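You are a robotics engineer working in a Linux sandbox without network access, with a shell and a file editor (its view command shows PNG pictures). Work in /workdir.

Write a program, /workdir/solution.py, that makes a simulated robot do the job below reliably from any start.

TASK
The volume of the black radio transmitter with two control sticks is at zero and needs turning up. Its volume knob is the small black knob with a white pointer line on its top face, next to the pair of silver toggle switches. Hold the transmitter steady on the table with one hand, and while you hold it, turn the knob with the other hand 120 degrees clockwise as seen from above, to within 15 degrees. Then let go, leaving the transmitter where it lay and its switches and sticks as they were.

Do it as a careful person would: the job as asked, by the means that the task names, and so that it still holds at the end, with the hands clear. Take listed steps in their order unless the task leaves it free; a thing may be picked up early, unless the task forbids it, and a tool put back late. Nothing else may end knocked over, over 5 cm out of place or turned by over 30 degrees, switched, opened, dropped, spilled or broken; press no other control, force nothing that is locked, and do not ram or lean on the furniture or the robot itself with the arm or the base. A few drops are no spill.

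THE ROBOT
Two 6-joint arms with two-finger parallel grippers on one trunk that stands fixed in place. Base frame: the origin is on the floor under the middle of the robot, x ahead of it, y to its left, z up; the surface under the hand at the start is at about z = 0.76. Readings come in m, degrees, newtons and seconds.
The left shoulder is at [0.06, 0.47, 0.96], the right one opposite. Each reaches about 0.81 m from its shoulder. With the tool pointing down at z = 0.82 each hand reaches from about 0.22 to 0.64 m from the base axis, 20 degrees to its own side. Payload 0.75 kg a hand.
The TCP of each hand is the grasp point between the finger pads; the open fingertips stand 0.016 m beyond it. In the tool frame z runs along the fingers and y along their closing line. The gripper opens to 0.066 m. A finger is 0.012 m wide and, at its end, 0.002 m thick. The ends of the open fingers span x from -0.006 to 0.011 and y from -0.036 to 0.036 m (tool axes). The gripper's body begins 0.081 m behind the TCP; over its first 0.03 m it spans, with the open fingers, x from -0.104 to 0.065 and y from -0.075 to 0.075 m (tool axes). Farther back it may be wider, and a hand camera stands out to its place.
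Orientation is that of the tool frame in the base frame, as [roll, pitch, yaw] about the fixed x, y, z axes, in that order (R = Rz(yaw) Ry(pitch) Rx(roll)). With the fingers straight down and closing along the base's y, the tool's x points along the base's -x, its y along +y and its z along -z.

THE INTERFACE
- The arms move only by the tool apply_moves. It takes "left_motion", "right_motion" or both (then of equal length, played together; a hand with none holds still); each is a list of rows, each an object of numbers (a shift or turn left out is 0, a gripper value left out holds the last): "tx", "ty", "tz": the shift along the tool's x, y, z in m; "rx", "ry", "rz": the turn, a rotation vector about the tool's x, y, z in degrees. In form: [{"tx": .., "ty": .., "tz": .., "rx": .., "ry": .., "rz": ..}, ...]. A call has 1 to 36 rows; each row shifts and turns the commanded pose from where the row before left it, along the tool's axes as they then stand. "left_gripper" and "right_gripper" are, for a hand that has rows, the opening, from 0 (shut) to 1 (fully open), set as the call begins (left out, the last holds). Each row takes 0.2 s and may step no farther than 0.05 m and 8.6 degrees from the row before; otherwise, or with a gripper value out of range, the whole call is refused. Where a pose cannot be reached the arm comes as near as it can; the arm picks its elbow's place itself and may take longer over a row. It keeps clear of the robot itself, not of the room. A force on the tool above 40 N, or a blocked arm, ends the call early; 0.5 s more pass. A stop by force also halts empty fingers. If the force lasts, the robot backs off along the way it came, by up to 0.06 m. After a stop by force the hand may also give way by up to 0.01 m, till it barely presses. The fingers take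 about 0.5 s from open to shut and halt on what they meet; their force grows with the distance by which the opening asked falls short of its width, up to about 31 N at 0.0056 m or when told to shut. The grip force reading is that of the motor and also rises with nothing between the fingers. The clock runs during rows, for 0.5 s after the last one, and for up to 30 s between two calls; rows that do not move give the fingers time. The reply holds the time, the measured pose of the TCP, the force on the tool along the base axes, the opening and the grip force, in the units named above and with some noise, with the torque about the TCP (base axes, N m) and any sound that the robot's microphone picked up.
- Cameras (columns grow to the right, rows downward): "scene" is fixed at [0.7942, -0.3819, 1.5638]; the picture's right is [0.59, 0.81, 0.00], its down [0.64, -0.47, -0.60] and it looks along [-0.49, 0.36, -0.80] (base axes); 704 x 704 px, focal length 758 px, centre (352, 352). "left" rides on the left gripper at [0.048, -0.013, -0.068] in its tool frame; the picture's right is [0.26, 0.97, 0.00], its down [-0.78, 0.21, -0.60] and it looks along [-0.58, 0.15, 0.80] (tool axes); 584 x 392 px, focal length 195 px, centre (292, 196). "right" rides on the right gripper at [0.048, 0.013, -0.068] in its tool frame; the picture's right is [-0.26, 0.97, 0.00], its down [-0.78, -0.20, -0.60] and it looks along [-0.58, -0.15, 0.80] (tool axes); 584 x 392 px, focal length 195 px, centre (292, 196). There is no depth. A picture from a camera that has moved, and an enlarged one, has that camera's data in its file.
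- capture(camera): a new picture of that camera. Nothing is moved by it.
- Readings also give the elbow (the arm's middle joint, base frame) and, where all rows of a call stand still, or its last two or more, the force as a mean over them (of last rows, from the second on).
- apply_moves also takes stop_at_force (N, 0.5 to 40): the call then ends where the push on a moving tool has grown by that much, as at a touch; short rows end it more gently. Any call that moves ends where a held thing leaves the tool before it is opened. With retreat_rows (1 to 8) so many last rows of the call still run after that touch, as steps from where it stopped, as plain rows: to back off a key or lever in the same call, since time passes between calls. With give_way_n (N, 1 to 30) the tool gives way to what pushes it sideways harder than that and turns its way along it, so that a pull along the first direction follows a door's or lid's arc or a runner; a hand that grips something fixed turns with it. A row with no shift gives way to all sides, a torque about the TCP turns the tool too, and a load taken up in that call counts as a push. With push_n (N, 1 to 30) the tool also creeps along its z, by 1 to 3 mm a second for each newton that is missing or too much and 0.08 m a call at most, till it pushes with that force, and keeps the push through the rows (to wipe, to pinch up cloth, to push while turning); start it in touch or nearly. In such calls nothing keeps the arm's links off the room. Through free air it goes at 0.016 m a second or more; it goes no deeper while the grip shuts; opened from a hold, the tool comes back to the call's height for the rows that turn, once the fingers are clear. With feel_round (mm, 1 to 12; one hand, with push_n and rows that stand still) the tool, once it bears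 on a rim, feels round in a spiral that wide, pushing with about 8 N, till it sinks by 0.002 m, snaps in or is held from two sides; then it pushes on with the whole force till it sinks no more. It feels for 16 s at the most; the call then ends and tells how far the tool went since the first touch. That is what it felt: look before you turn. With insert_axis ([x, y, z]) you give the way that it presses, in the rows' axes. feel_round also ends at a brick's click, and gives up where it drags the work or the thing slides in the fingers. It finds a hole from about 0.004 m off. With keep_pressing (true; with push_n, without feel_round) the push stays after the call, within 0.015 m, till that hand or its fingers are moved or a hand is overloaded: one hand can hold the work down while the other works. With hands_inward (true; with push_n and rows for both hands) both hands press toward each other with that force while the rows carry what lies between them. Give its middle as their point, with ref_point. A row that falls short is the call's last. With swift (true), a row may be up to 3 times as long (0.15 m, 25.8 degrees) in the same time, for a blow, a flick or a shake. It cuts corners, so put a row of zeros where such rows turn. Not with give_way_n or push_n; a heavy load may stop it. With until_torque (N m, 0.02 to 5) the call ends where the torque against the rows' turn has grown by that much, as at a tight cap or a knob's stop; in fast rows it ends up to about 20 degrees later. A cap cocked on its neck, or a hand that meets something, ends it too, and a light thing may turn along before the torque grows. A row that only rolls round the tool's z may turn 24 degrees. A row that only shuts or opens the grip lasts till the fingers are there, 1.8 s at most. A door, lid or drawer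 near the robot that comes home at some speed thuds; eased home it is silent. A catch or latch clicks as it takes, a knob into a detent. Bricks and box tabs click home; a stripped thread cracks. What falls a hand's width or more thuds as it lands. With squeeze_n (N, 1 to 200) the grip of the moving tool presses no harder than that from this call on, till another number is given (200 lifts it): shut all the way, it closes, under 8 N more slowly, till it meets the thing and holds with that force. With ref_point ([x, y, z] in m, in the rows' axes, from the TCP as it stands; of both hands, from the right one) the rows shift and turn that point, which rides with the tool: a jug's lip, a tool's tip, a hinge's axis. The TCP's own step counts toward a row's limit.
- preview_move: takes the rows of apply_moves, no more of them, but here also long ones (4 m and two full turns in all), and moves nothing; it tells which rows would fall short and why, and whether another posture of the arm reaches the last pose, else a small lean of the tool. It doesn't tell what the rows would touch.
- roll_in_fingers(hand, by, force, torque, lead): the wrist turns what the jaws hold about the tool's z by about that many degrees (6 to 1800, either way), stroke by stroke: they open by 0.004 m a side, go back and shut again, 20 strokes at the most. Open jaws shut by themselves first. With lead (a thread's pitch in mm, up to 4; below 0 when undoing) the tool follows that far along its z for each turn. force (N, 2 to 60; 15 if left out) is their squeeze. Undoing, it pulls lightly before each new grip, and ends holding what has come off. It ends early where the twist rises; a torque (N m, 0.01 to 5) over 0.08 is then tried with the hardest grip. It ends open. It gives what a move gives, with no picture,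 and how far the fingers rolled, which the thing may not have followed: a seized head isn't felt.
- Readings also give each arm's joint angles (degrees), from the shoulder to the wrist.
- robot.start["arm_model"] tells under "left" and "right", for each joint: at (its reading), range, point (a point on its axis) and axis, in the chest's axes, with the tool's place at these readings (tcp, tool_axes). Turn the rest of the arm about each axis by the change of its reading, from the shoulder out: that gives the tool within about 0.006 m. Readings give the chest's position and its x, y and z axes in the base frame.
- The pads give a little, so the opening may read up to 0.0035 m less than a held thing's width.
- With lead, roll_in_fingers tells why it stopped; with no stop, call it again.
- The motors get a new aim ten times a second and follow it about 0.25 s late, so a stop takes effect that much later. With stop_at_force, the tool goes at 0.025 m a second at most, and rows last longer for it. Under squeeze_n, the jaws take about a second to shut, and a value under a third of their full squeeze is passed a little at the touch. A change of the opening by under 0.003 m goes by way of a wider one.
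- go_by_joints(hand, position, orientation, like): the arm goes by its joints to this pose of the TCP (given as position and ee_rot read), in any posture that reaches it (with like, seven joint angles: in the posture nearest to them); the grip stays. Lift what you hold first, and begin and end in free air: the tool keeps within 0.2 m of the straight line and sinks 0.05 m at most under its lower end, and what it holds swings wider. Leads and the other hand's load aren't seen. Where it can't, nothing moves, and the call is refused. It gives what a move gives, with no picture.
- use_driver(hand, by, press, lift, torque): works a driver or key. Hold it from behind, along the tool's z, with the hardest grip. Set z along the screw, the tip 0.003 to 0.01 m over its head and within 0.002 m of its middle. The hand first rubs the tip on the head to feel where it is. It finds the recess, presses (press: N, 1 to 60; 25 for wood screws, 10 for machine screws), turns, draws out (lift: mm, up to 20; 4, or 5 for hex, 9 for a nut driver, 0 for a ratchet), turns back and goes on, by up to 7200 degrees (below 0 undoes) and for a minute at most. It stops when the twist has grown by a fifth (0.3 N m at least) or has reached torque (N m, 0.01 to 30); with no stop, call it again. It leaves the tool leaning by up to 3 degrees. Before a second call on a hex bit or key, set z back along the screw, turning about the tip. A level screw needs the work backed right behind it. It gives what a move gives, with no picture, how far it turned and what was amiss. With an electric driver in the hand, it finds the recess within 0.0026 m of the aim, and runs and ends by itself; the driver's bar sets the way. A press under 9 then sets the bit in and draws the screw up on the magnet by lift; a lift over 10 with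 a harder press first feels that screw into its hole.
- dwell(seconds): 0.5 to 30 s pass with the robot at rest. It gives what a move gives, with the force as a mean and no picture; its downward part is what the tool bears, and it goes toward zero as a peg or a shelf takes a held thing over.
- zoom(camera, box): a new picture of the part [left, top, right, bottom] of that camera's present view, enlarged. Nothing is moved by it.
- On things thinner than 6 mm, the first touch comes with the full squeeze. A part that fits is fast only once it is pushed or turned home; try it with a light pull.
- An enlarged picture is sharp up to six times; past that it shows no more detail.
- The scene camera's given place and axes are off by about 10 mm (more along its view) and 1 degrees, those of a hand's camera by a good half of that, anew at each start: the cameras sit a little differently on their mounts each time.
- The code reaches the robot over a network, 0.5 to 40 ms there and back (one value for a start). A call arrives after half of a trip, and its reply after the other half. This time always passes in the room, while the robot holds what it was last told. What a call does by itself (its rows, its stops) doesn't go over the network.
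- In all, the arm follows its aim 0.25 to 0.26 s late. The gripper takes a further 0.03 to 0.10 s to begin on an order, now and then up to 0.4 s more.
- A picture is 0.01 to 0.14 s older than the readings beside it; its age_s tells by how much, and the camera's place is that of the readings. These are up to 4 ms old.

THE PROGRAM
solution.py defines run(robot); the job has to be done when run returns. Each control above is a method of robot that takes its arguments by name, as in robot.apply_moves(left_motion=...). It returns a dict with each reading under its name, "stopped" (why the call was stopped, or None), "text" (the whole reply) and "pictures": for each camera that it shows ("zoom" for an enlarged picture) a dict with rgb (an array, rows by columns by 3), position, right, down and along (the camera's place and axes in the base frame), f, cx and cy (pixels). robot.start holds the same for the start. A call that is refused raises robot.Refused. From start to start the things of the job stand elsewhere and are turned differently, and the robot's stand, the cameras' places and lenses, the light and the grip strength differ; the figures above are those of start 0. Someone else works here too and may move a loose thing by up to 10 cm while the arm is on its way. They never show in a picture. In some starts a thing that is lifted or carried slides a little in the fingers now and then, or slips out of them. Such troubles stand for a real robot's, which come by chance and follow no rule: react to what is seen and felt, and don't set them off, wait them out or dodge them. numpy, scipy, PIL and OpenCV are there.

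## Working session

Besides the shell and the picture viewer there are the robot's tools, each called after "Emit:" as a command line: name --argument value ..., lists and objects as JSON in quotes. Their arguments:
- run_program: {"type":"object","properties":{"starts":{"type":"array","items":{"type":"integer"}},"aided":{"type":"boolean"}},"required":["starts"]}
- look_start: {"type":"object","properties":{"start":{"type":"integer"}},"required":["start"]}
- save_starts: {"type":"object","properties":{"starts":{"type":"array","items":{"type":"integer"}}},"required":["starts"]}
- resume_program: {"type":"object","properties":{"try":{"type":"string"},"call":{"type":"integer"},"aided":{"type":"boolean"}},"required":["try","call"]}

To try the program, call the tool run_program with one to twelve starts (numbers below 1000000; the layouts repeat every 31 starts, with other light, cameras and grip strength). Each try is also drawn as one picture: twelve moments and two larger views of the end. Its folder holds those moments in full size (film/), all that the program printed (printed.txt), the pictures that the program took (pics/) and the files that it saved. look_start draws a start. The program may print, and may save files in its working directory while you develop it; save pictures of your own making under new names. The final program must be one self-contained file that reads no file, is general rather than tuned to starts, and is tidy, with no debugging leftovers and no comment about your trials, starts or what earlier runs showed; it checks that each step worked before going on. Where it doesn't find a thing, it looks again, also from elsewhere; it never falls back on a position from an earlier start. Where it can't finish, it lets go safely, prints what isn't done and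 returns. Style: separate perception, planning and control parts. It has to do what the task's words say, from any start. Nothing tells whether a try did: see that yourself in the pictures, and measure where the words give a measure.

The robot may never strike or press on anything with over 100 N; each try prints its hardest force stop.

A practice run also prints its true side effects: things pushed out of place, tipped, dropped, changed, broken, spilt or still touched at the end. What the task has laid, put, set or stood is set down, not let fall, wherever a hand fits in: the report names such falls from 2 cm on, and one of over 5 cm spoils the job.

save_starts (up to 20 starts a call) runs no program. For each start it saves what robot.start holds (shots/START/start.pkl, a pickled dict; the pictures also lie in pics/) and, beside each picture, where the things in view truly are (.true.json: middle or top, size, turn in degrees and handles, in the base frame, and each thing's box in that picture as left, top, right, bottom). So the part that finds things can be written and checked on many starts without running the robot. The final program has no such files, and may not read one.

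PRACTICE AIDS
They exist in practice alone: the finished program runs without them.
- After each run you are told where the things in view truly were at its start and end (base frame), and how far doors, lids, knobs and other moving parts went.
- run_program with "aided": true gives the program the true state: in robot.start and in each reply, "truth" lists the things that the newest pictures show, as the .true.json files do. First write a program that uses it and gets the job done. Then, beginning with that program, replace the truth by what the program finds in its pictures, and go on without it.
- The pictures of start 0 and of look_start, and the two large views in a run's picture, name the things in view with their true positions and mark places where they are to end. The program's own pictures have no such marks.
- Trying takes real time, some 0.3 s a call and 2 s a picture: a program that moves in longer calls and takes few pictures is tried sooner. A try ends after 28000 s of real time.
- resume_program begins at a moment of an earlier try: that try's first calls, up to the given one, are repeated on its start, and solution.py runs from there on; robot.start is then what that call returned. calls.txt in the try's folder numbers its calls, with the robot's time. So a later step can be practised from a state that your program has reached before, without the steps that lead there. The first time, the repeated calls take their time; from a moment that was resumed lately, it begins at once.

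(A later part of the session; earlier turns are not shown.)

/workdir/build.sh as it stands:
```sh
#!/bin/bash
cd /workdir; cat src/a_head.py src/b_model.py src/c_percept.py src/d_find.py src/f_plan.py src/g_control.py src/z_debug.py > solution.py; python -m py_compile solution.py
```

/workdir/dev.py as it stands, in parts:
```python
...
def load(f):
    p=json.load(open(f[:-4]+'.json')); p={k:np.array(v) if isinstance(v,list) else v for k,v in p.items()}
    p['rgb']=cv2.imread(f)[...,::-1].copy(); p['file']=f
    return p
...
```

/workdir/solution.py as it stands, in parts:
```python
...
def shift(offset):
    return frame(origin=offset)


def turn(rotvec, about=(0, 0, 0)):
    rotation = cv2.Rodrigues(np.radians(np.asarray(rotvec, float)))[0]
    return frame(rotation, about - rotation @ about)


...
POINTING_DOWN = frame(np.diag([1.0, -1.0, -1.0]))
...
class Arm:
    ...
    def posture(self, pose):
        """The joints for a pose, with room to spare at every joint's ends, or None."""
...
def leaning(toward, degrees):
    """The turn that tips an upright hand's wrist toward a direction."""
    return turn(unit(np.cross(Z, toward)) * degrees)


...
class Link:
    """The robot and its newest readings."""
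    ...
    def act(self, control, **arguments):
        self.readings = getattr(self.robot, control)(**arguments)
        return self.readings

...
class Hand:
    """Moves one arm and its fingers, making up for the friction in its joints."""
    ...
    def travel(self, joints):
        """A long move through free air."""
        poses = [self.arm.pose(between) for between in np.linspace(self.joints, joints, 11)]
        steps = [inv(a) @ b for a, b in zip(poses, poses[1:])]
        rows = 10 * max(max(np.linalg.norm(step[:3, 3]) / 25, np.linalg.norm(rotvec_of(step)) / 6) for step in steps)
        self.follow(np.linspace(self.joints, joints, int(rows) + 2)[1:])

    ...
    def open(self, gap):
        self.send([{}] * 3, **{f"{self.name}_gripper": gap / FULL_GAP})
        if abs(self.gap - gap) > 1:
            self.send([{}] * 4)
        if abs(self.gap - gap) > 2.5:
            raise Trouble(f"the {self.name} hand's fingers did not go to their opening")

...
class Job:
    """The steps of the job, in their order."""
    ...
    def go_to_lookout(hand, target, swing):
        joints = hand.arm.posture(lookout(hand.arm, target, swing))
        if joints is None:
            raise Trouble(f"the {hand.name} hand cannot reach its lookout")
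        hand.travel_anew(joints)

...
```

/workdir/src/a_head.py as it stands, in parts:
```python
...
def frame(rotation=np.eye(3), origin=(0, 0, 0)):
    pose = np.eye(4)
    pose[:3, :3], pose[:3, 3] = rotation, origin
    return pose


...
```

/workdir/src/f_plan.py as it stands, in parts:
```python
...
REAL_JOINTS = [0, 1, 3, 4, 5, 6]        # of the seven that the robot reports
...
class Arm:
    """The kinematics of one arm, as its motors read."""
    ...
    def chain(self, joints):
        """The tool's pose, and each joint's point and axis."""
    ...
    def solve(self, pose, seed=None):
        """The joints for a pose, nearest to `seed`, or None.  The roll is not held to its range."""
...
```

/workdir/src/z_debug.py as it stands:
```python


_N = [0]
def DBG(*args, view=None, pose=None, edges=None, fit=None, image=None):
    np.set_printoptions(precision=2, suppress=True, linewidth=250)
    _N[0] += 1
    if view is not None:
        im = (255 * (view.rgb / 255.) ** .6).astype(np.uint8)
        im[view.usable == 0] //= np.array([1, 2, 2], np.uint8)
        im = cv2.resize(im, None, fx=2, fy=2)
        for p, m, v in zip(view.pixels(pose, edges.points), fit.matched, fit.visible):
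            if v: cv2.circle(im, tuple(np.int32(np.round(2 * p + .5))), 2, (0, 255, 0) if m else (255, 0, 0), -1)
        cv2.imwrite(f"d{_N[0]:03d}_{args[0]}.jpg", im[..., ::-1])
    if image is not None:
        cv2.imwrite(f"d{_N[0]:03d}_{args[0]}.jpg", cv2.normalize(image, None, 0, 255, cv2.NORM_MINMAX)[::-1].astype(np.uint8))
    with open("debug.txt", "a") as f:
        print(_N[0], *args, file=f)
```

```bash
cd /workdir && wc -l src/*; cut -c1-230 runs/009_start12/debug.txt; ls runs/009_start12
```

```text
   75 src/a_head.py
  153 src/b_model.py
  110 src/c_percept.py
  112 src/d_find.py
  237 src/f_plan.py
  388 src/g_control.py
   17 src/z_debug.py
 1092 total
1 fingers 102 108 0.17
2 fingers 101 108 0.15
3 fit 396 504 0.6
4 fit 191 504 0.24
5 fit 128 504 0.38
6 fit 315 331 0.23
7 left face [440.26  15.84 815.39] 100.3 change [ 3.26 23.84  3.89] droop [ 3.68 -2.72  0.  ] tool [230.46  27.57 203.6 ]
8 fit 121 504 0.4
9 fit 38 504 0.66
10 fit 262 487 0.54
11 fit 34 362 0.68
12 fit 342 365 0.26
13 right face [411.99  14.96 806.02] 104.7 change [-4.01 19.96 -5.48] droop [3.03 1.97 0.  ] tool [-239.04  102.43  213.47]
14 PLAN right lean 0.0 -17 hold [ 88.36 -62.93 -25.  ] 0.0 29.0
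15 left moved [ 15.44  42.73 -52.39 -23.71  17.7    9.36] short [ 0.12 -1.19 -0.21  0.1  -0.4  -0.03] lag [0.14 0.85 0.38 0.09 0.21 0.38] err [ -0.42   1.45 -10.2 ] F [4.5, -2.9, 3.4] t 36.7
16 left moved [  0.12   3.19  11.5   -0.1  -16.08  -0.04] short [-0.09 -1.44  0.2  -0.04  0.2  -0.13] lag [0.14 0.85 0.38 0.09 0.21 0.38] err [ -2.72   1.35 -12.6 ] F [7.6, -7.2, 1.8] t 38.6
17 fit 120 147 0.4
18 left face [437.73  17.58 814.51] 101.6 change [-2.54  1.74 -0.87] droop [ 2.67 -2.9   0.  ] tool [ 88.96 -50.68   8.24]
19 left moved [-2.4   1.1  -2.32  4.11  0.44 -2.03] short [ 0.01 -1.18  0.47 -0.15  0.05 -0.15] lag [0.14 0.85 0.38 0.09 0.21 0.38] err [ -4.36   2.74 -13.51] F [-1.5, 1.6, 0.6] t 41.1
20 fit 83 88 1.92
21 left face [430.69  13.91 823.26] 100.0 change [-7.04 -3.67  8.75] droop [ 3.01 -2.96  0.  ] tool [ 95.57 -64.35 -12.28]
22 left moved [ 0.57  0.77  1.07  0.26 -3.62 -1.23] short [ 0.02 -0.83 -0.52  0.19  0.05  0.13] lag [0.15 0.3  0.66 0.03 0.24 0.29] err [ -3.71   4.04 -10.46] F [-7.3, 6.9, 1.9] t 43.2
23 left moved [ 0.02 -0.83 -0.52  0.19 -0.05 -0.13] short [ 0.04  0.9  -0.25  0.12  0.01 -0.07] lag [0.16 0.3  0.35 0.14 0.28 0.37] err [-0.51  1.44 -7.46] F [1.6, 0.2, 1.1] t 44.7
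24 left moved [ 0.04 -0.9   0.25  0.12 -0.01  0.07] short [-0.04  0.87 -0.15 -0.15 -0.    0.01] lag [0.16 0.84 0.2  0.2  0.28 0.33] err [-3.11  1.44 -8.96] F [-7.4, 5.1, 1.4] t 46.3
25 shut 28.9 28.9 18.2
26 left moved [ 0.    0.47  0.11  0.02 -0.57 -0.05] short [0.   0.01 0.31 0.06 0.41 0.04] lag [0.16 1.36 0.14 0.11 0.28 0.33] err [1.  0.7 1.6] F [-8.4, 6.4, 10.3] t 51.3
27 held? [1.  0.7 1.6] 27.599999999999998 [-8.0, 6.6, 9.8]
28 left moved [ 0.    0.47  0.09  0.02 -0.56 -0.05] short [ 0.    0.25  0.06  0.04 -0.04 -0.09] lag [0.16 1.36 0.14 0.11 0.28 0.33] err [1.8 0.2 2.7] F [12.9, -9.9, 13.2] t 54.7
29 held? [1.8 0.2 2.6] 26.599999999999998 [11.9, -9.3, 13.2]
30 left moved [-0.    0.48  0.08  0.02 -0.56 -0.05] short [ 0.    0.04  0.01  0.13 -0.16  0.46] lag [0.16 1.36 0.14 0.11 0.28 0.33] err [2.  1.2 0.4] F [-1.8, 1.8, 6.5] t 57.6
31 held? [1.9 1.2 0.4] 23.7 [-1.4, 2.9, 6.8]
32 left moved [ 0.    0.49  0.06  0.02 -0.55 -0.05] short [ 0.    0.64 -0.26 -0.    0.15  0.1 ] lag [0.16 1.36 0.14 0.11 0.28 0.33] err [0.2 0.1 4.9] F [13.1, -10.4, 15.1] t 60.4
33 held? [0.2 0.1 4.9] 23.7 [11.0, -9.4, 15.1]
34 right moved [ 30.32  36.86 -40.7  -23.84  11.7   82.16] short [-0.05 -1.24  0.05 -0.05 -0.34 -0.12] lag [0.14 0.85 0.38 0.09 0.21 0.38] err [ -1.42  -1.59 -11.5 ] F [-12.6, -18.0, -5.4] t 66.6
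35 fit 278 299 0.1
36 right face [431.72  18.6  811.06] 105.1 change [19.73  3.64  5.04] droop [2.88 2.37 0.  ] tool [-42.92  88.61 109.68]
37 right moved [  0.25   4.6    5.13  -3.72 -10.31  12.45] short [-0.04 -1.11 -0.25  0.18  0.17  0.02] lag [0.14 0.85 0.38 0.09 0.21 0.38] err [ -3.09  -2.85 -11.36] F [0.5, 0.1, 0.4] t 70.8
38 right moved [-0.04 -1.11 -0.25 -0.18 -0.17  0.02] short [ 0.02  1.11  0.23 -0.09  0.03 -0.  ] lag [0.12 0.3  0.23 0.19 0.32 0.39] err [ -1.89  -2.95 -11.26] F [5.9, 8.3, 1.0] t 72.3
39 right moved [-0.02 -1.11 -0.23  0.09 -0.03 -0.04] short [ 0.04  1.03  0.37 -0.02 -0.2   0.03] lag [0.13 0.97 0.37 0.14 0.33 0.39] err [ -2.19  -2.45 -11.26] F [2.5, 4.5, -0.5] t 73.9
40 fit 132 139 0.24
41 right face [430.23  18.93 811.73] 105.6 change [-1.49  0.33  0.67] droop [2.97 2.06 0.  ] tool [-48.44  79.54  29.45]
42 pointer [0.94 4.06 0.07 2.22 1.4 ]
43 POINTER 90.8418646322292 0.0
44 line up [ -3.22   2.71 -11.85] [ 0.48 -0.93  0.41]
45 right moved [-0.05 -1.05 -0.49  0.21  0.57 -0.65] short [ 0.01  1.01  0.03  0.06  0.02 -0.26] lag [0.13 1.59 0.59 0.13 0.33 0.39] err [-1.08 -1.72 -9.33] F [7.1, 9.2, 3.1] t 75.6
46 right moved [-0.01 -1.01 -0.03  0.06  0.02  0.26] short [ 0.    0.8  -0.   -0.02 -0.13 -0.2 ] lag [0.14 2.   0.61 0.16 0.35 0.24] err [-1.28 -1.72 -7.43] F [2.5, 4.5, 3.5] t 77.1
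47 right moved [-0.   -0.8  -0.03 -0.02 -0.13 -0.2 ] short [ 0.    0.67 -0.    0.03 -0.23 -0.1 ] lag [0.14 2.   0.61 0.15 0.35 0.14] err [-1.18 -1.52 -7.53] F [1.5, 3.8, 1.7] t 78.7
48 fit 141 149 0.24
49 right face [430.25  18.67 811.63] 105.6 change [ 0.03 -0.26 -0.1 ] droop [2.99 2.05 0.  ] tool [-47.84  79.36  33.58]
50 pointer [0.97 4.13 0.07 2.23 1.49]
51 POINTER 90.66988113925144 0.17198349297775906
52 line up [-2.52  2.51 -7.71] [ 0.51 -0.58 -0.25]
53 right moved [-0.   -0.69 -0.23 -0.05  0.22  0.14] short [-0.    0.65  0.06  0.01 -0.09 -0.31] lag [0.14 2.   0.61 0.15 0.21 0.14] err [-1.56 -1.21 -6.23] F [-1.8, -5.4, 1.7] t 80.4
54 right moved [-0.06 -0.65 -0.06 -0.01 -0.09 -0.31] short [ 0.07  0.62  0.01  0.02 -0.07 -0.08] lag [0.14 2.   0.65 0.15 0.15 0.14] err [-1.16 -0.41 -5.73] F [3.2, 3.4, 2.7] t 81.7
55 right moved [-0.07 -0.62 -0.01 -0.02  0.07  0.08] short [-0.08  0.62 -0.   -0.03  0.15 -0.09] lag [0.18 2.   0.65 0.15 0.11 0.14] err [-0.26 -1.81 -6.53] F [5.8, 8.0, 4.8] t 83.1
56 fit 147 155 0.23
57 right face [429.99  18.84 811.5 ] 105.6 change [-0.27  0.17 -0.13] droop [2.97 2.11 0.  ] tool [-48.3   78.48  34.59]
58 pointer [0.98 4.16 0.09 2.27 1.53]
59 POINTER 89.85831759558188 0.9835470366473231
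60 line up [-2.99  1.62 -6.71] [ 0.49 -0.61  0.08]
61 right moved [ 0.13 -0.65 -0.1   0.    0.04 -0.01] short [ 0.05  0.66  1.18 -0.    0.96 -0.27] lag [0.14 2.   0.65 0.15 0.19 0.14] err [ -2.27  -3.4  -11.8 ] F [7.3, 11.0, 2.3] t 84.6
62 right moved [ 0.05 -0.66 -1.18 -0.09  0.96  0.27] short [-0.04  0.62  0.68 -0.01  0.25  0.1 ] lag [0.16 2.   0.65 0.15 0.19 0.14] err [-2.47 -3.   -9.  ] F [1.3, -0.4, 1.3] t 86.1
63 right moved [-0.04 -0.62 -0.68  0.01  0.25  0.1 ] short [ 0.02  0.57  0.47 -0.    0.41 -0.06] lag [0.16 2.   0.9  0.15 0.34 0.19] err [-1.47 -1.5  -7.5 ] F [2.4, 3.3, 3.6] t 87.7
64 fit 141 150 0.24
65 right face [430.1   18.82 811.73] 105.5 change [ 0.11 -0.02  0.23] droop [2.92 2.06 0.  ] tool [-47.72  79.51  33.36]
66 pointer [0.98 4.13 0.05 2.22 1.53]
67 POINTER 91.01516303897945 -0.17329840675024855
68 line up [-2.39  2.63 -7.94] [ 0.42 -0.53 -0.05]
69 right moved [-0.05 -0.58 -0.5   0.02  0.44 -0.07] short [-0.01  0.57  0.2  -0.11 -0.04 -0.04] lag [0.16 2.   0.9  0.15 0.5  0.16] err [-1.53 -1.72 -6.23] F [1.3, 3.5, 4.1] t 89.5
70 right moved [ 0.01 -0.57 -0.2  -0.11 -0.04  0.04] short [ 0.    0.55  0.06 -0.05 -0.12  0.  ] lag [0.16 2.   0.9  0.15 0.47 0.14] err [-0.33 -0.92 -5.33] F [5.0, 7.5, 4.1] t 90.8
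71 right moved [ 0.01 -0.55 -0.06  0.05  0.12  0.  ] short [-0.07  0.55  0.09 -0.16 -0.09  0.  ] lag [0.16 2.   0.9  0.12 0.47 0.14] err [-2.03 -0.82 -5.53] F [6.6, 9.3, 3.2] t 92.1
72 fit 143 152 0.23
73 right face [430.24  19.07 811.79] 105.6 change [0.14 0.25 0.06] droop [3.06 2.12 0.  ] tool [-46.78  80.25  35.77]
74 pointer [0.97 4.12 0.06 2.21 1.52]
75 POINTER 90.57567767040129 0.2661869618279127
76 line up [-1.41  3.41 -5.53] [ 0.62 -0.45 -0.11]
77 right moved [0. 0. 0. 0. 0. 0.] short [-0. -0.  0.  0. -0. -0.] lag [0.16 2.   0.9  0.03 0.47 0.14] err [-0.7 -0.5 -3.3] F [-4.2, -7.1, 2.3] t 93.7
78 right moved [ 0.14 -1.32 -1.95  0.06  3.27 -0.07] short [-0.02  0.89 -0.03 -0.06 -0.13 -0.16] lag [0.16 2.   0.9  0.03 0.47 0.14] err [-1.36 -1.27 -7.94] F [7.2, 10.8, 4.1] t 96.7
79 right moved [ -0.61  -6.25  -3.34   3.37   6.21 -11.9 ] short [-0.13  1.22 -0.79 -0.08 -0.63 -0.18] lag [0.16 2.   0.9  0.03 0.47 0.14] err [ 0.98 -0.19 -7.  ] F [4.0, 4.9, 3.1] t 98.5
80 right moved [-30.17 -39.2   41.2   23.87 -12.38 -81.87] short [ 0.07 -0.05 -0.81  0.39 -0.16  0.19] lag [0.16 2.   0.9  0.03 0.47 0.14] err [-2.4 -2.  -4.8] F [-12.9, -7.1, -5.8] t 101.8
81 left moved [0. 0. 0. 0. 0. 0.] short [-0.  0. -0. -0.  0. -0.] lag [0.16 1.36 0.14 0.11 0.28 0.33] err [-0.  0. -0.] F [12.4, -9.6, 9.0] t 103.2
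82 left moved [-0.28 -3.09 -1.07 -0.13  4.17  0.09] short [ 0.05  1.71  0.44  0.02  0.02 -0.19] lag [0.16 1.36 0.14 0.11 0.28 0.33] err [ -5.71   3.88 -18.4 ] F [-9.3, 8.1, -2.8] t 108.1
83 left moved [  2.34  -8.97 -10.62  -4.6   17.28   2.65] short [-0.09  1.56  0.16  0.05 -0.21  0.06] lag [0.16 1.36 0.14 0.11 0.28 0.33] err [ -2.32   0.65 -15.6 ] F [-13.4, 11.2, -4.6] t 110.5
84 left moved [-15.62 -45.56  51.85  23.8  -17.85  -9.42] short [-0.02  0.53 -0.23  0.27  0.02 -0.07] lag [0.16 1.36 0.14 0.11 0.28 0.33] err [-0.   1.  -5.2] F [0.4, -0.3, -0.2] t 113.4
calls.txt
d001_fingers.jpg
d002_fingers.jpg
d003_fit.jpg
d004_fit.jpg
d005_fit.jpg
d006_fit.jpg
d008_fit.jpg
d009_fit.jpg
d010_fit.jpg
d011_fit.jpg
d012_fit.jpg
d017_fit.jpg
d020_fit.jpg
d035_fit.jpg
d040_fit.jpg
d042_pointer.jpg
d048_fit.jpg
d050_pointer.jpg
d056_fit.jpg
d058_pointer.jpg
d064_fit.jpg
d066_pointer.jpg
d072_fit.jpg
d074_pointer.jpg
debug.txt
film
film.png
pics
printed.txt
solution.py
```

View /workdir/runs/009_start12/film.png

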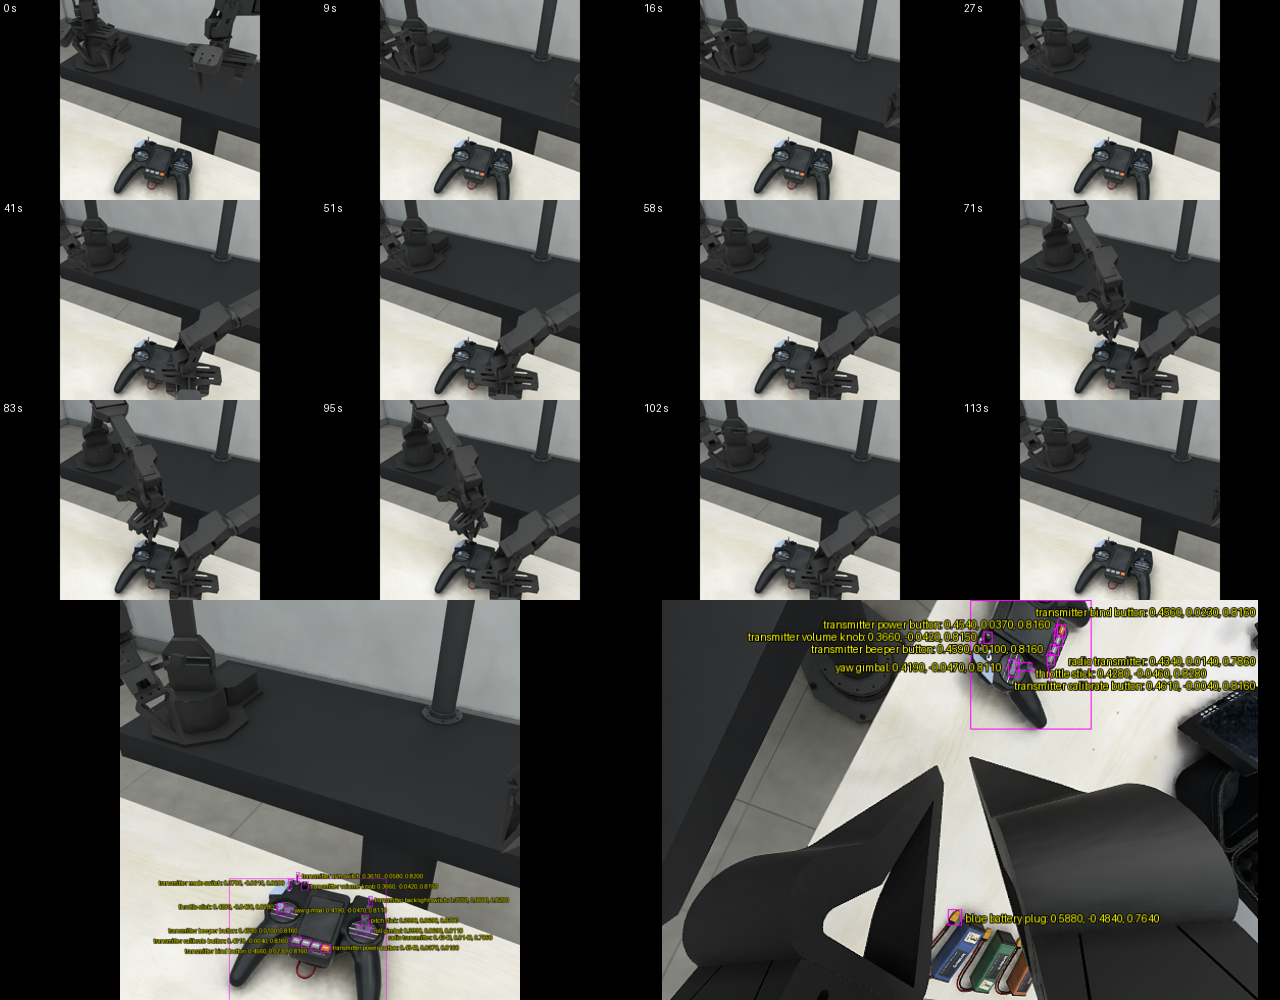

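```bash
cd /workdir && cat > exp2.py <<'EOF'


def run(robot):
    import pickle
    link = Link(robot); log = []
    hands = {n: Hand(link, n) for n in ("left", "right")}
    target = np.array([450, 0, 811.5])
    for h in hands.values():
        log.append((h.name, "start", h.aim, dict(link.readings, pictures=None)))
        h.lag = 1e-9 * h.lag
        Job.go_to_lookout(h, target, 0)
    for h in hands.values():
        s = np.sign(h.arm.shoulder[1])
        def note(tag): log.append((h.name, tag, h.aim, dict(link.readings, pictures=None)))
        home = h.aim
        for p, yaw, lean in (((380, 250, 900), 180, 0), ((450, 60, 900), 120, 0), ((450, 60, 880), 120, 0), ((450, 60, 900), 90, 0), ((480, 30, 900), 200, 15), ((420, -80, 900), 250, 40), ((420, -80, 920), 250, 40), ((400, 120, 900), 180, 0)):
            p = np.array(p) * (1, s, 1)
            j = h.arm.posture(shift(p) @ leaning(h.arm.shoulder - p, lean) @ turn(Z * yaw * s) @ POINTING_DOWN)
            if j is None: print("skip", p); continue
            h.travel(j); note("moved")
            for t in (1, 3, 6, 20):
                link.act("dwell", seconds=t); note("dwell")
        h.travel(home)
    pickle.dump(log, open("log.pkl", "wb"))
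EOF
./build.sh; cat exp2.py >> solution.py
```

```text
(no output)
```

Emit:
run_program --starts '[12,3]'

```text
start 12: the program ran to its end; ended at 568 s after 84 calls; force stops 0; side effects: none; picture: runs/010_start12/film.png
truly, at the start (base frame, m): radio transmitter middle [0.436, 0.013, 0.786], turned 99.0 degrees; transmitter volume knob middle [0.367, -0.043, 0.815], turned to 0.0 degrees (shut 0.0, open 240.0); pitch stick middle [0.401, 0.068, 0.83], turned to 0.0 degrees (shut 0.0, open 25.0); transmitter backlight switch middle [0.357, 0.059, 0.82], turned to -22.0 degrees (shut -22.0, open 22.0); roll gimbal middle [0.401, 0.068, 0.811], turned to -0.0 degrees (shut 0.0, open 25.0); transmitter power button middle [0.456, 0.036, 0.816], slid to -0.0 (shut 0.0, open 0.001); transmitter mode switch middle [0.379, -0.062, 0.82], turned to -22.0 degrees (shut -22.0, open 22.0); transmitter arm switch middle [0.362, -0.058, 0.82], turned to -22.0 degrees (shut -22.0, open 22.0); transmitter bind button middle [0.458, 0.022, 0.816], slid to -0.0 (shut 0.0, open 0.001); throttle stick middle [0.43, -0.047, 0.828], turned to -25.0 degrees (shut -25.0, open 25.0); transmitter beeper button middle [0.461, 0.008, 0.816], slid to -0.0 (shut 0.0, open 0.001); transmitter calibrate button middle [0.463, -0.005, 0.816], slid to -0.0 (shut 0.0, open 0.001); yaw gimbal middle [0.421, -0.048, 0.811], turned to 0.0 degrees (shut 0.0, open 25.0)
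truly, at the end (base frame, m): radio transmitter middle [0.436, 0.014, 0.786], turned 99.0 degrees; transmitter volume knob middle [0.367, -0.042, 0.815], turned to 0.0 degrees (shut 0.0, open 240.0); pitch stick middle [0.401, 0.069, 0.83], turned to -0.4 degrees (shut 0.0, open 25.0); roll gimbal middle [0.401, 0.069, 0.811], turned to 0.0 degrees (shut 0.0, open 25.0); transmitter mode switch middle [0.379, -0.062, 0.82], turned to -22.0 degrees (shut -22.0, open 22.0); transmitter backlight switch middle [0.357, 0.06, 0.82], turned to -22.0 degrees (shut -22.0, open 22.0); transmitter arm switch middle [0.362, -0.058, 0.82], turned to -22.0 degrees (shut -22.0, open 22.0); throttle stick middle [0.43, -0.047, 0.828], turned to -25.0 degrees (shut -25.0, open 25.0); yaw gimbal middle [0.421, -0.048, 0.811], turned to 0.0 degrees (shut 0.0, open 25.0); transmitter power button middle [0.456, 0.036, 0.816], slid to -0.0 (shut 0.0, open 0.001); transmitter bind button middle [0.458, 0.022, 0.816], slid to -0.0 (shut 0.0, open 0.001); transmitter beeper button middle [0.46, 0.009, 0.816], slid to -0.0 (shut 0.0, open 0.001); transmitter calibrate button middle [0.463, -0.005, 0.816], slid to -0.0 (shut 0.0, open 0.001); front right motor middle [0.787, 0.327, 0.97], turned to -0.0 degrees (shut 0.0, open 360.0); blue battery plug middle [0.588, -0.484, 0.764], turned -6.0 degrees; blue flight battery middle [0.625, -0.54, 0.777], turned -96.0 degrees
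truly, parts that move: transmitter volume knob turns from 0 (shut) to 240 (open) degrees: 0 at the start, 0 to 0 on the way, 0 at the end; pitch stick turns from 0 (shut) to 25 (open) degrees: 0 at the start, -0.4 to 0 on the way, -0.4 at the end; transmitter backlight switch turns from -22 (shut) to 22 (open) degrees: -22 at the start, -22 to -22 on the way, -22 at the end; roll gimbal turns from 0 (shut) to 25 (open) degrees: -0 at the start, -0 to 0.2 on the way, 0 at the end; transmitter power button slides from 0 (shut) to 1 (open) mm: -0 at the start, -0 to -0 on the way, -0 at the end; transmitter mode switch turns from -22 (shut) to 22 (open) degrees: -22 at the start, -22 to -22 on the way, -22 at the end; transmitter arm switch turns from -22 (shut) to 22 (open) degrees: -22 at the start, -22 to -22 on the way, -22 at the end; transmitter bind button slides from 0 (shut) to 1 (open) mm: -0 at the start, -0 to -0 on the way, -0 at the end

start 3: the program ran to its end; ended at 569 s after 84 calls; force stops 0; side effects: none; picture: runs/010_start3/film.png
truly, at the start (base frame, m): radio transmitter middle [0.464, 0.007, 0.786], turned 39.0 degrees; transmitter volume knob middle [0.382, 0.039, 0.815], turned to 0.0 degrees (shut 0.0, open 240.0); transmitter backlight switch middle [0.466, 0.098, 0.82], turned to -22.0 degrees (shut -22.0, open 22.0); transmitter arm switch middle [0.366, 0.036, 0.82], turned to -22.0 degrees (shut -22.0, open 22.0); throttle stick middle [0.409, -0.017, 0.828], turned to -25.0 degrees (shut -25.0, open 25.0); transmitter mode switch middle [0.371, 0.019, 0.82], turned to -22.0 degrees (shut -22.0, open 22.0); pitch stick middle [0.495, 0.064, 0.83], turned to 0.0 degrees (shut 0.0, open 25.0); yaw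 gimbal middle [0.403, -0.01, 0.811], turned to 0.0 degrees (shut 0.0, open 25.0); roll gimbal middle [0.495, 0.064, 0.811], turned to -0.0 degrees (shut 0.0, open 25.0); transmitter calibrate button middle [0.461, -0.026, 0.816], slid to -0.0 (shut 0.0, open 0.001); transmitter beeper button middle [0.472, -0.017, 0.816], slid to -0.0 (shut 0.0, open 0.001); transmitter power button middle [0.494, 0.0, 0.816], slid to -0.0 (shut 0.0, open 0.001); transmitter bind button middle [0.483, -0.008, 0.816], slid to -0.0 (shut 0.0, open 0.001)
truly, at the end (base frame, m): radio transmitter middle [0.443, -0.018, 0.786], turned 50.0 degrees; transmitter volume knob middle [0.356, -0.003, 0.815], turned to 0.0 degrees (shut 0.0, open 240.0); transmitter backlight switch middle [0.426, 0.071, 0.82], turned to -22.0 degrees (shut -22.0, open 22.0); throttle stick middle [0.393, -0.053, 0.828], turned to -25.0 degrees (shut -25.0, open 25.0); transmitter calibrate button middle [0.447, -0.051, 0.816], slid to -0.0 (shut 0.0, open 0.001); yaw gimbal middle [0.386, -0.047, 0.811], turned to -0.2 degrees (shut 0.0, open 25.0); pitch stick middle [0.462, 0.044, 0.83], turned to -0.0 degrees (shut 0.0, open 25.0); transmitter beeper button middle [0.456, -0.04, 0.816], slid to -0.0 (shut 0.0, open 0.001); roll gimbal middle [0.462, 0.044, 0.811], turned to -0.0 degrees (shut 0.0, open 25.0); transmitter mode switch middle [0.349, -0.025, 0.82], turned to -22.0 degrees (shut -22.0, open 22.0); transmitter bind button middle [0.464, -0.029, 0.816], slid to -0.0 (shut 0.0, open 0.001); transmitter power button middle [0.473, -0.019, 0.816], slid to -0.0 (shut 0.0, open 0.001); transmitter arm switch middle [0.341, -0.009, 0.82], turned to -22.0 degrees (shut -22.0, open 22.0); blue flight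 battery middle [0.625, -0.49, 0.777], turned -96.0 degrees; front right motor middle [0.787, 0.377, 0.97], turned to -0.0 degrees (shut 0.0, open 360.0); blue battery minus lead middle [0.588, -0.533, 0.764]
truly, parts that move: transmitter volume knob turns from 0 (shut) to 240 (open) degrees: 0 at the start, 0 to 0 on the way, 0 at the end; transmitter backlight switch turns from -22 (shut) to 22 (open) degrees: -22 at the start, -22 to -22 on the way, -22 at the end; transmitter arm switch turns from -22 (shut) to 22 (open) degrees: -22 at the start, -22 to -22 on the way, -22 at the end; throttle stick turns from -25 (shut) to 25 (open) degrees: -25 at the start, -25 to -23 on the way, -25 at the end; transmitter mode switch turns from -22 (shut) to 22 (open) degrees: -22 at the start, -22 to -22 on the way, -22 at the end; pitch stick turns from 0 (shut) to 25 (open) degrees: 0 at the start, 0 to 0 on the way, -0 at the end; yaw gimbal turns from 0 (shut) to 25 (open) degrees: 0 at the start, -0.2 to 0.2 on the way, -0.2 at the end; roll gimbal turns from 0 (shut) to 25 (open) degrees: -0 at the start, -0 to -0 on the way, -0 at the end
```

```bash
cd /workdir && cat > t_sag.py <<'EOF'
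from dev import *
exec(''.join(open(f'src/{f}.py').read() for f in('a_head','b_model','f_plan')))
for run,st in(('010_start12',12),('010_start3',3)):
    s=pickle.load(open(f'shots/{st}/start.pkl','rb')); L=pickle.load(open(f'runs/{run}/log.pkl','rb'))
    rows={'left':[],'right':[]}
    for h,tag,aim,r in L:
        a=Arm(s,h); P=frame(Ro.from_euler('xyz',r[h+'_ee_rot'],degrees=True).as_matrix(),1000*np.array(r[h+'_position']))
        q=a.solve(P,np.array(r[h+'_joint angles'])[REAL_JOINTS]); T,pts,ax=a.chain(q)
        tau=np.cross(ax,(T[:3,3]-pts)/1000)@r[h+'_force']+ax@r[h+'_moment']
        if tag!='start': rows[h].append((r['time'],q-aim,tau,q))
    for h,R in rows.items():
        print(run,h)
        for k in range(0,len(R),5):
            b=R[k:k+5]
            print(' q',b[4][3].round(),'sag',b[4][1],'tau',b[4][2][:3],'| lag',b[4][1]-b[0][1],'tau0',b[0][2],'J2:',np.array([(x[1][1]-b[4][1][1]) for x in b[1:4]])/(b[0][1][1]-b[4][1][1]))
EOF
python t_sag.py | cut -c1-260
```

```text
010_start12 left
 q [ 34.  13. 106.   0.  62.  34.] sag [-0.01  0.36  0.35  0.17  0.04 -0.29] tau [ 0.25 -0.31  0.46] | lag [ 0.12  0.31  0.32 -0.03 -0.14 -0.07] tau0 [-0.29 -2.06 -1.85 -0.05 -0.03  0.03] J2: [1.05 0.89 0.68]
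 q [ 47.  50.  44.  -0.  88. -13.] sag [ 0.08  0.9   0.52 -0.03  0.01  0.29] tau [ 0.03 -0.41  0.5 ] | lag [ 0.21  0.3   0.11 -0.05 -0.22 -0.09] tau0 [-0.35  3.48  7.05 -0.16  5.59  0.02] J2: [0.83 0.86 0.31]
 q [ 47.  51.  47.  -0.  84. -13.] sag [ 0.08  0.88  0.62 -0.13 -0.08  0.2 ] tau [ 0.53 -0.07  0.65] | lag [-0.05  0.36  0.47 -0.02 -0.32 -0.05] tau0 [-0.6  -3.35 -2.77 -0.16 -0.9   0.03] J2: [0.93 0.45 0.33]
 q [ 46.  51.  43.  -0.  88. -44.] sag [-0.02  1.41 -0.01 -0.03  0.09  0.09] tau [0.23 0.21 0.16] | lag [-0.1  -0.   -0.38 -0.01  0.1  -0.1 ] tau0 [-0.1   3.94  5.34 -0.03  3.45  0.02] J2: [-22.41  -0.03  -8.37]
 q [46. 48. 50.  0. 69. 66.] sag [ 0.02  2.08  0.33  0.11  0.1  -0.1 ] tau [ 0.36  0.25 -1.36] | lag [-0.04 -0.81  0.13 -0.02 -0.08  0.11] tau0 [-0.1  -0.58 -4.63 -0.09 -4.19 -0.01] J2: [0.98 0.83 0.54]
 q [ 57.  44.  67.   0.  32. 126.] sag [-0.09  2.03  0.49  0.32  0.06 -0.2 ] tau [ 0.66  1.14 -0.86] | lag [ 0.06 -0.81  0.19  0.22 -0.07 -0.25] tau0 [-0.45 -0.05 -5.3  -0.14 -3.38 -0.05] J2: [0.94 0.81 0.53]
 q [ 57.  42.  65.  -0.  35. 127.] sag [-0.05  2.02  0.5  -0.08 -0.05  0.12] tau [-0.17  0.6  -1.04] | lag [ 0.08 -0.9  -0.37 -0.22  0.14  0.19] tau0 [-0.57  4.74  2.74 -0.05  0.56  0.04] J2: [0.87 0.74 0.48]
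 q [46. 32. 78.  0. 73. 46.] sag [-0.12  1.84  0.24  0.1   0.11 -0.17] tau [-0.08  0.53 -1.3 ] | lag [-0.12 -0.86  0.49  0.07  0.01 -0.04] tau0 [ 0.35 -0.07 -5.27  0.08 -4.33  0.02] J2: [0.92 0.77 0.5 ]
010_start12 right
 q [ 34.  13. 106.   0.  62.  34.] sag [-0.11  0.21  0.43  0.13 -0.11 -0.27] tau [-0.3  -0.23  0.84] | lag [ 0.15  0.4   0.33 -0.15 -0.03  0.12] tau0 [-0.23 -2.62 -2.57 -0.05 -0.21  0.  ] J2: [0.85 0.75 0.62]
 q [ 47.  50.  44.  -0.  87. -13.] sag [ 0.08  0.48  0.9  -0.01 -0.45  0.18] tau [-0.14 -0.32  0.72] | lag [ 0.06  0.54 -0.58  0.07  0.16 -0.14] tau0 [0.03 4.76 8.6  0.   6.47 0.05] J2: [1.08 0.82 0.62]
 q [ 46.  50.  46.  -0.  85. -13.] sag [ 0.03  0.77  0.16 -0.01 -0.01  0.13] tau [ 0.05 -0.03  0.86] | lag [-0.07  0.57  0.15  0.06 -0.09 -0.08] tau0 [-0.45 -3.81 -3.28 -0.14 -1.16  0.05] J2: [1.13 0.87 0.59]
 q [ 47.  51.  43.  -0.  88. -43.] sag [ 0.14  1.44  0.27 -0.16  0.21  0.17] tau [-0.3   0.49  0.22] | lag [ 0.12 -0.04 -0.78 -0.23  0.47 -0.27] tau0 [ 0.5   1.76  1.51  0.09  0.52 -0.01] J2: [1.42 2.64 2.46]
 q [46. 48. 50. -0. 69. 66.] sag [ 0.06  1.94  0.76 -0.06 -0.14  0.08] tau [-0.15  0.49 -1.52] | lag [-0.05 -1.05  0.71 -0.02 -0.42  0.09] tau0 [ 0.26 -2.48 -8.    0.04 -6.55 -0.04] J2: [0.87 0.72 0.5 ]
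 q [ 57.  44.  67.   0.  32. 126.] sag [-0.05  2.    0.59  0.24 -0.05 -0.31] tau [ 0.58  1.43 -0.72] | lag [ 0.04 -0.96  0.5  -0.08 -0.3   0.15] tau0 [ 0.1   0.12 -5.7  -0.04 -3.69 -0.04] J2: [0.9  0.73 0.57]
 q [ 57.  42.  66.  -0.  34. 127.] sag [ 0.08  1.73  1.26 -0.13 -0.55 -0.03] tau [-0.19  0.95 -0.85] | lag [ 0.05 -0.92 -0.12  0.17 -0.2  -0.14] tau0 [-0.43  3.19 -0.64 -0.01 -1.02  0.04] J2: [0.89 0.78 0.53]
 q [46. 32. 78.  0. 72. 46.] sag [-0.07  1.7   0.48  0.04 -0.34  0.21] tau [ 0.47  0.25 -1.65] | lag [-0.07 -0.79  0.38 -0.    0.13  0.04] tau0 [ 0.14 -0.05 -6.12 -0.02 -5.04  0.03] J2: [0.97 0.8  0.57]
010_start3 left
 q [ 35.  13. 106.  -0.  62.  34.] sag [-0.01  0.13  0.56 -0.15  0.01 -0.14] tau [ 0.03 -0.14  0.41] | lag [ 0.11  0.35  0.42 -0.05 -0.13  0.03] tau0 [-0.51 -2.54 -2.76 -0.2  -0.4  -0.02] J2: [0.91 0.77 0.57]
 q [ 46.  51.  42.  -0.  88. -14.] sag [-0.1   1.31 -0.39 -0.21  0.37  0.01] tau [-0.04  0.21  0.88] | lag [ 0.09  0.48 -0.64 -0.05  0.35 -0.01] tau0 [-0.28  4.13  7.98  0.01  6.3   0.03] J2: [0.85 0.7  0.37]
 q [ 46.  51.  46.  -0.  85. -14.] sag [-0.03  1.22  0.07 -0.01  0.04 -0.03] tau [-0.04 -0.01  0.63] | lag [ 0.03  0.43  0.14  0.08 -0.03 -0.07] tau0 [-0.27 -4.04 -4.04 -0.18 -1.89  0.  ] J2: [0.86 0.59 0.38]
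 q [ 46.  51.  43.  -0.  88. -44.] sag [-0.02  1.4   0.71 -0.1  -0.27  0.01] tau [-0.05  0.49  0.17] | lag [ 0.03 -0.41  0.16 -0.08 -0.24  0.03] tau0 [-0.02 -1.01 -2.94  0.07 -2.49  0.02] J2: [0.99 0.61 0.62]
 q [46. 49. 50.  0. 69. 66.] sag [-0.08  2.2   0.12  0.06  0.16 -0.3 ] tau [ 0.32  0.14 -1.46] | lag [-0.11 -0.77  0.19  0.05 -0.05  0.03] tau0 [-0.11 -1.47 -6.12 -0.12 -5.2  -0.02] J2: [0.98 0.72 0.57]
 q [ 57.  44.  66.  -0.  33. 127.] sag [ 0.09  2.11  0.1  -0.14  0.39  0.16] tau [-0.18  1.62 -0.33] | lag [ 0.09 -0.75  0.21  0.06 -0.09 -0.14] tau0 [-0.82  0.81 -4.11 -0.07 -2.84  0.06] J2: [0.91 0.8  0.48]
 q [ 57.  42.  65.  -0.  35. 127.] sag [ 0.09  2.09  0.41 -0.24  0.1   0.31] tau [ 0.08  1.1  -0.39] | lag [ 0.01 -0.79 -0.61  0.08  0.37  0.01] tau0 [-0.3   6.12  4.78  0.03  1.65  0.04] J2: [0.78 0.77 0.53]
 q [46. 32. 78.  0. 73. 46.] sag [-0.14  1.87  0.23  0.17  0.02 -0.21] tau [-0.03  0.88 -0.97] | lag [-0.07 -0.74  0.41 -0.    0.19  0.03] tau0 [ 0.59 -0.58 -6.04  0.19 -4.7   0.01] J2: [0.9  0.84 0.51]
010_start3 right
 q [ 34.  13. 106.   0.  62.  34.] sag [-0.07  0.41  0.44  0.23 -0.02 -0.28] tau [ 0.14 -0.15  0.51] | lag [ 0.11  0.4   0.2  -0.18 -0.12  0.1 ] tau0 [-0.39 -2.07 -1.91 -0.08  0.    0.01] J2: [0.92 0.73 0.6 ]
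 q [ 47.  50.  43.  -0.  88. -13.] sag [ 0.09  1.14  0.02 -0.13  0.25  0.2 ] tau [ 0.03 -0.44  0.33] | lag [ 0.12  0.35 -0.12 -0.07  0.06 -0.08] tau0 [-0.14 -0.28  0.99  0.08  1.31  0.02] J2: [0.99 0.55 0.3 ]
 q [ 47.  51.  45.  -0.  85. -13.] sag [ 0.09  1.54 -0.98 -0.18  0.63  0.21] tau [-0.29  0.07  0.95] | lag [-0.02  0.42  0.39 -0.02 -0.3  -0.01] tau0 [-0.36 -2.89 -2.04 -0.07 -0.38  0.02] J2: [0.95 0.86 0.42]
 q [ 47.  51.  42.  -0.  88. -43.] sag [ 0.11  1.97 -0.38 -0.08  0.4   0.24] tau [ 0.4   0.17 -0.47] | lag [ 0.06 -0.15 -0.32 -0.15  0.19 -0.04] tau0 [0.14 2.4  2.63 0.16 1.4  0.06] J2: [0.7  1.1  0.31]
 q [46. 49. 50.  0. 69. 66.] sag [-0.04  2.19 -0.02  0.15  0.34 -0.27] tau [ 0.16  0.51 -1.14] | lag [-0.09 -0.71 -0.05  0.03 -0.09  0.04] tau0 [-0.38  0.1  -3.55 -0.19 -3.38 -0.05] J2: [1.   0.81 0.47]
 q [ 57.  43.  67.  -0.  32. 127.] sag [ 0.06  1.96  0.63 -0.1  -0.07  0.02] tau [-0.36  0.86 -0.85] | lag [ 0.11 -0.88  0.48 -0.06 -0.28  0.19] tau0 [-0.26  0.41 -4.83 -0.11 -3.16 -0.06] J2: [0.94 0.77 0.58]
 q [ 57.  42.  65.   0.  35. 127.] sag [-0.03  1.95  0.49  0.15 -0.15 -0.03] tau [-0.03  1.97 -0.05] | lag [-0.04 -0.86 -0.35 -0.07  0.09  0.18] tau0 [ 0.02  5.11  3.23 -0.07  0.77 -0.04] J2: [0.95 0.78 0.57]
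 q [46. 32. 78.  0. 72. 46.] sag [ 0.06  1.85  0.43  0.04 -0.3   0.33] tau [-0.04  0.78 -1.19] | lag [-0.1  -0.73  0.29 -0.08  0.23  0.03] tau0 [-0.28 -0.43 -5.47  0.04 -4.37  0.11] J2: [0.91 0.86 0.54]
```

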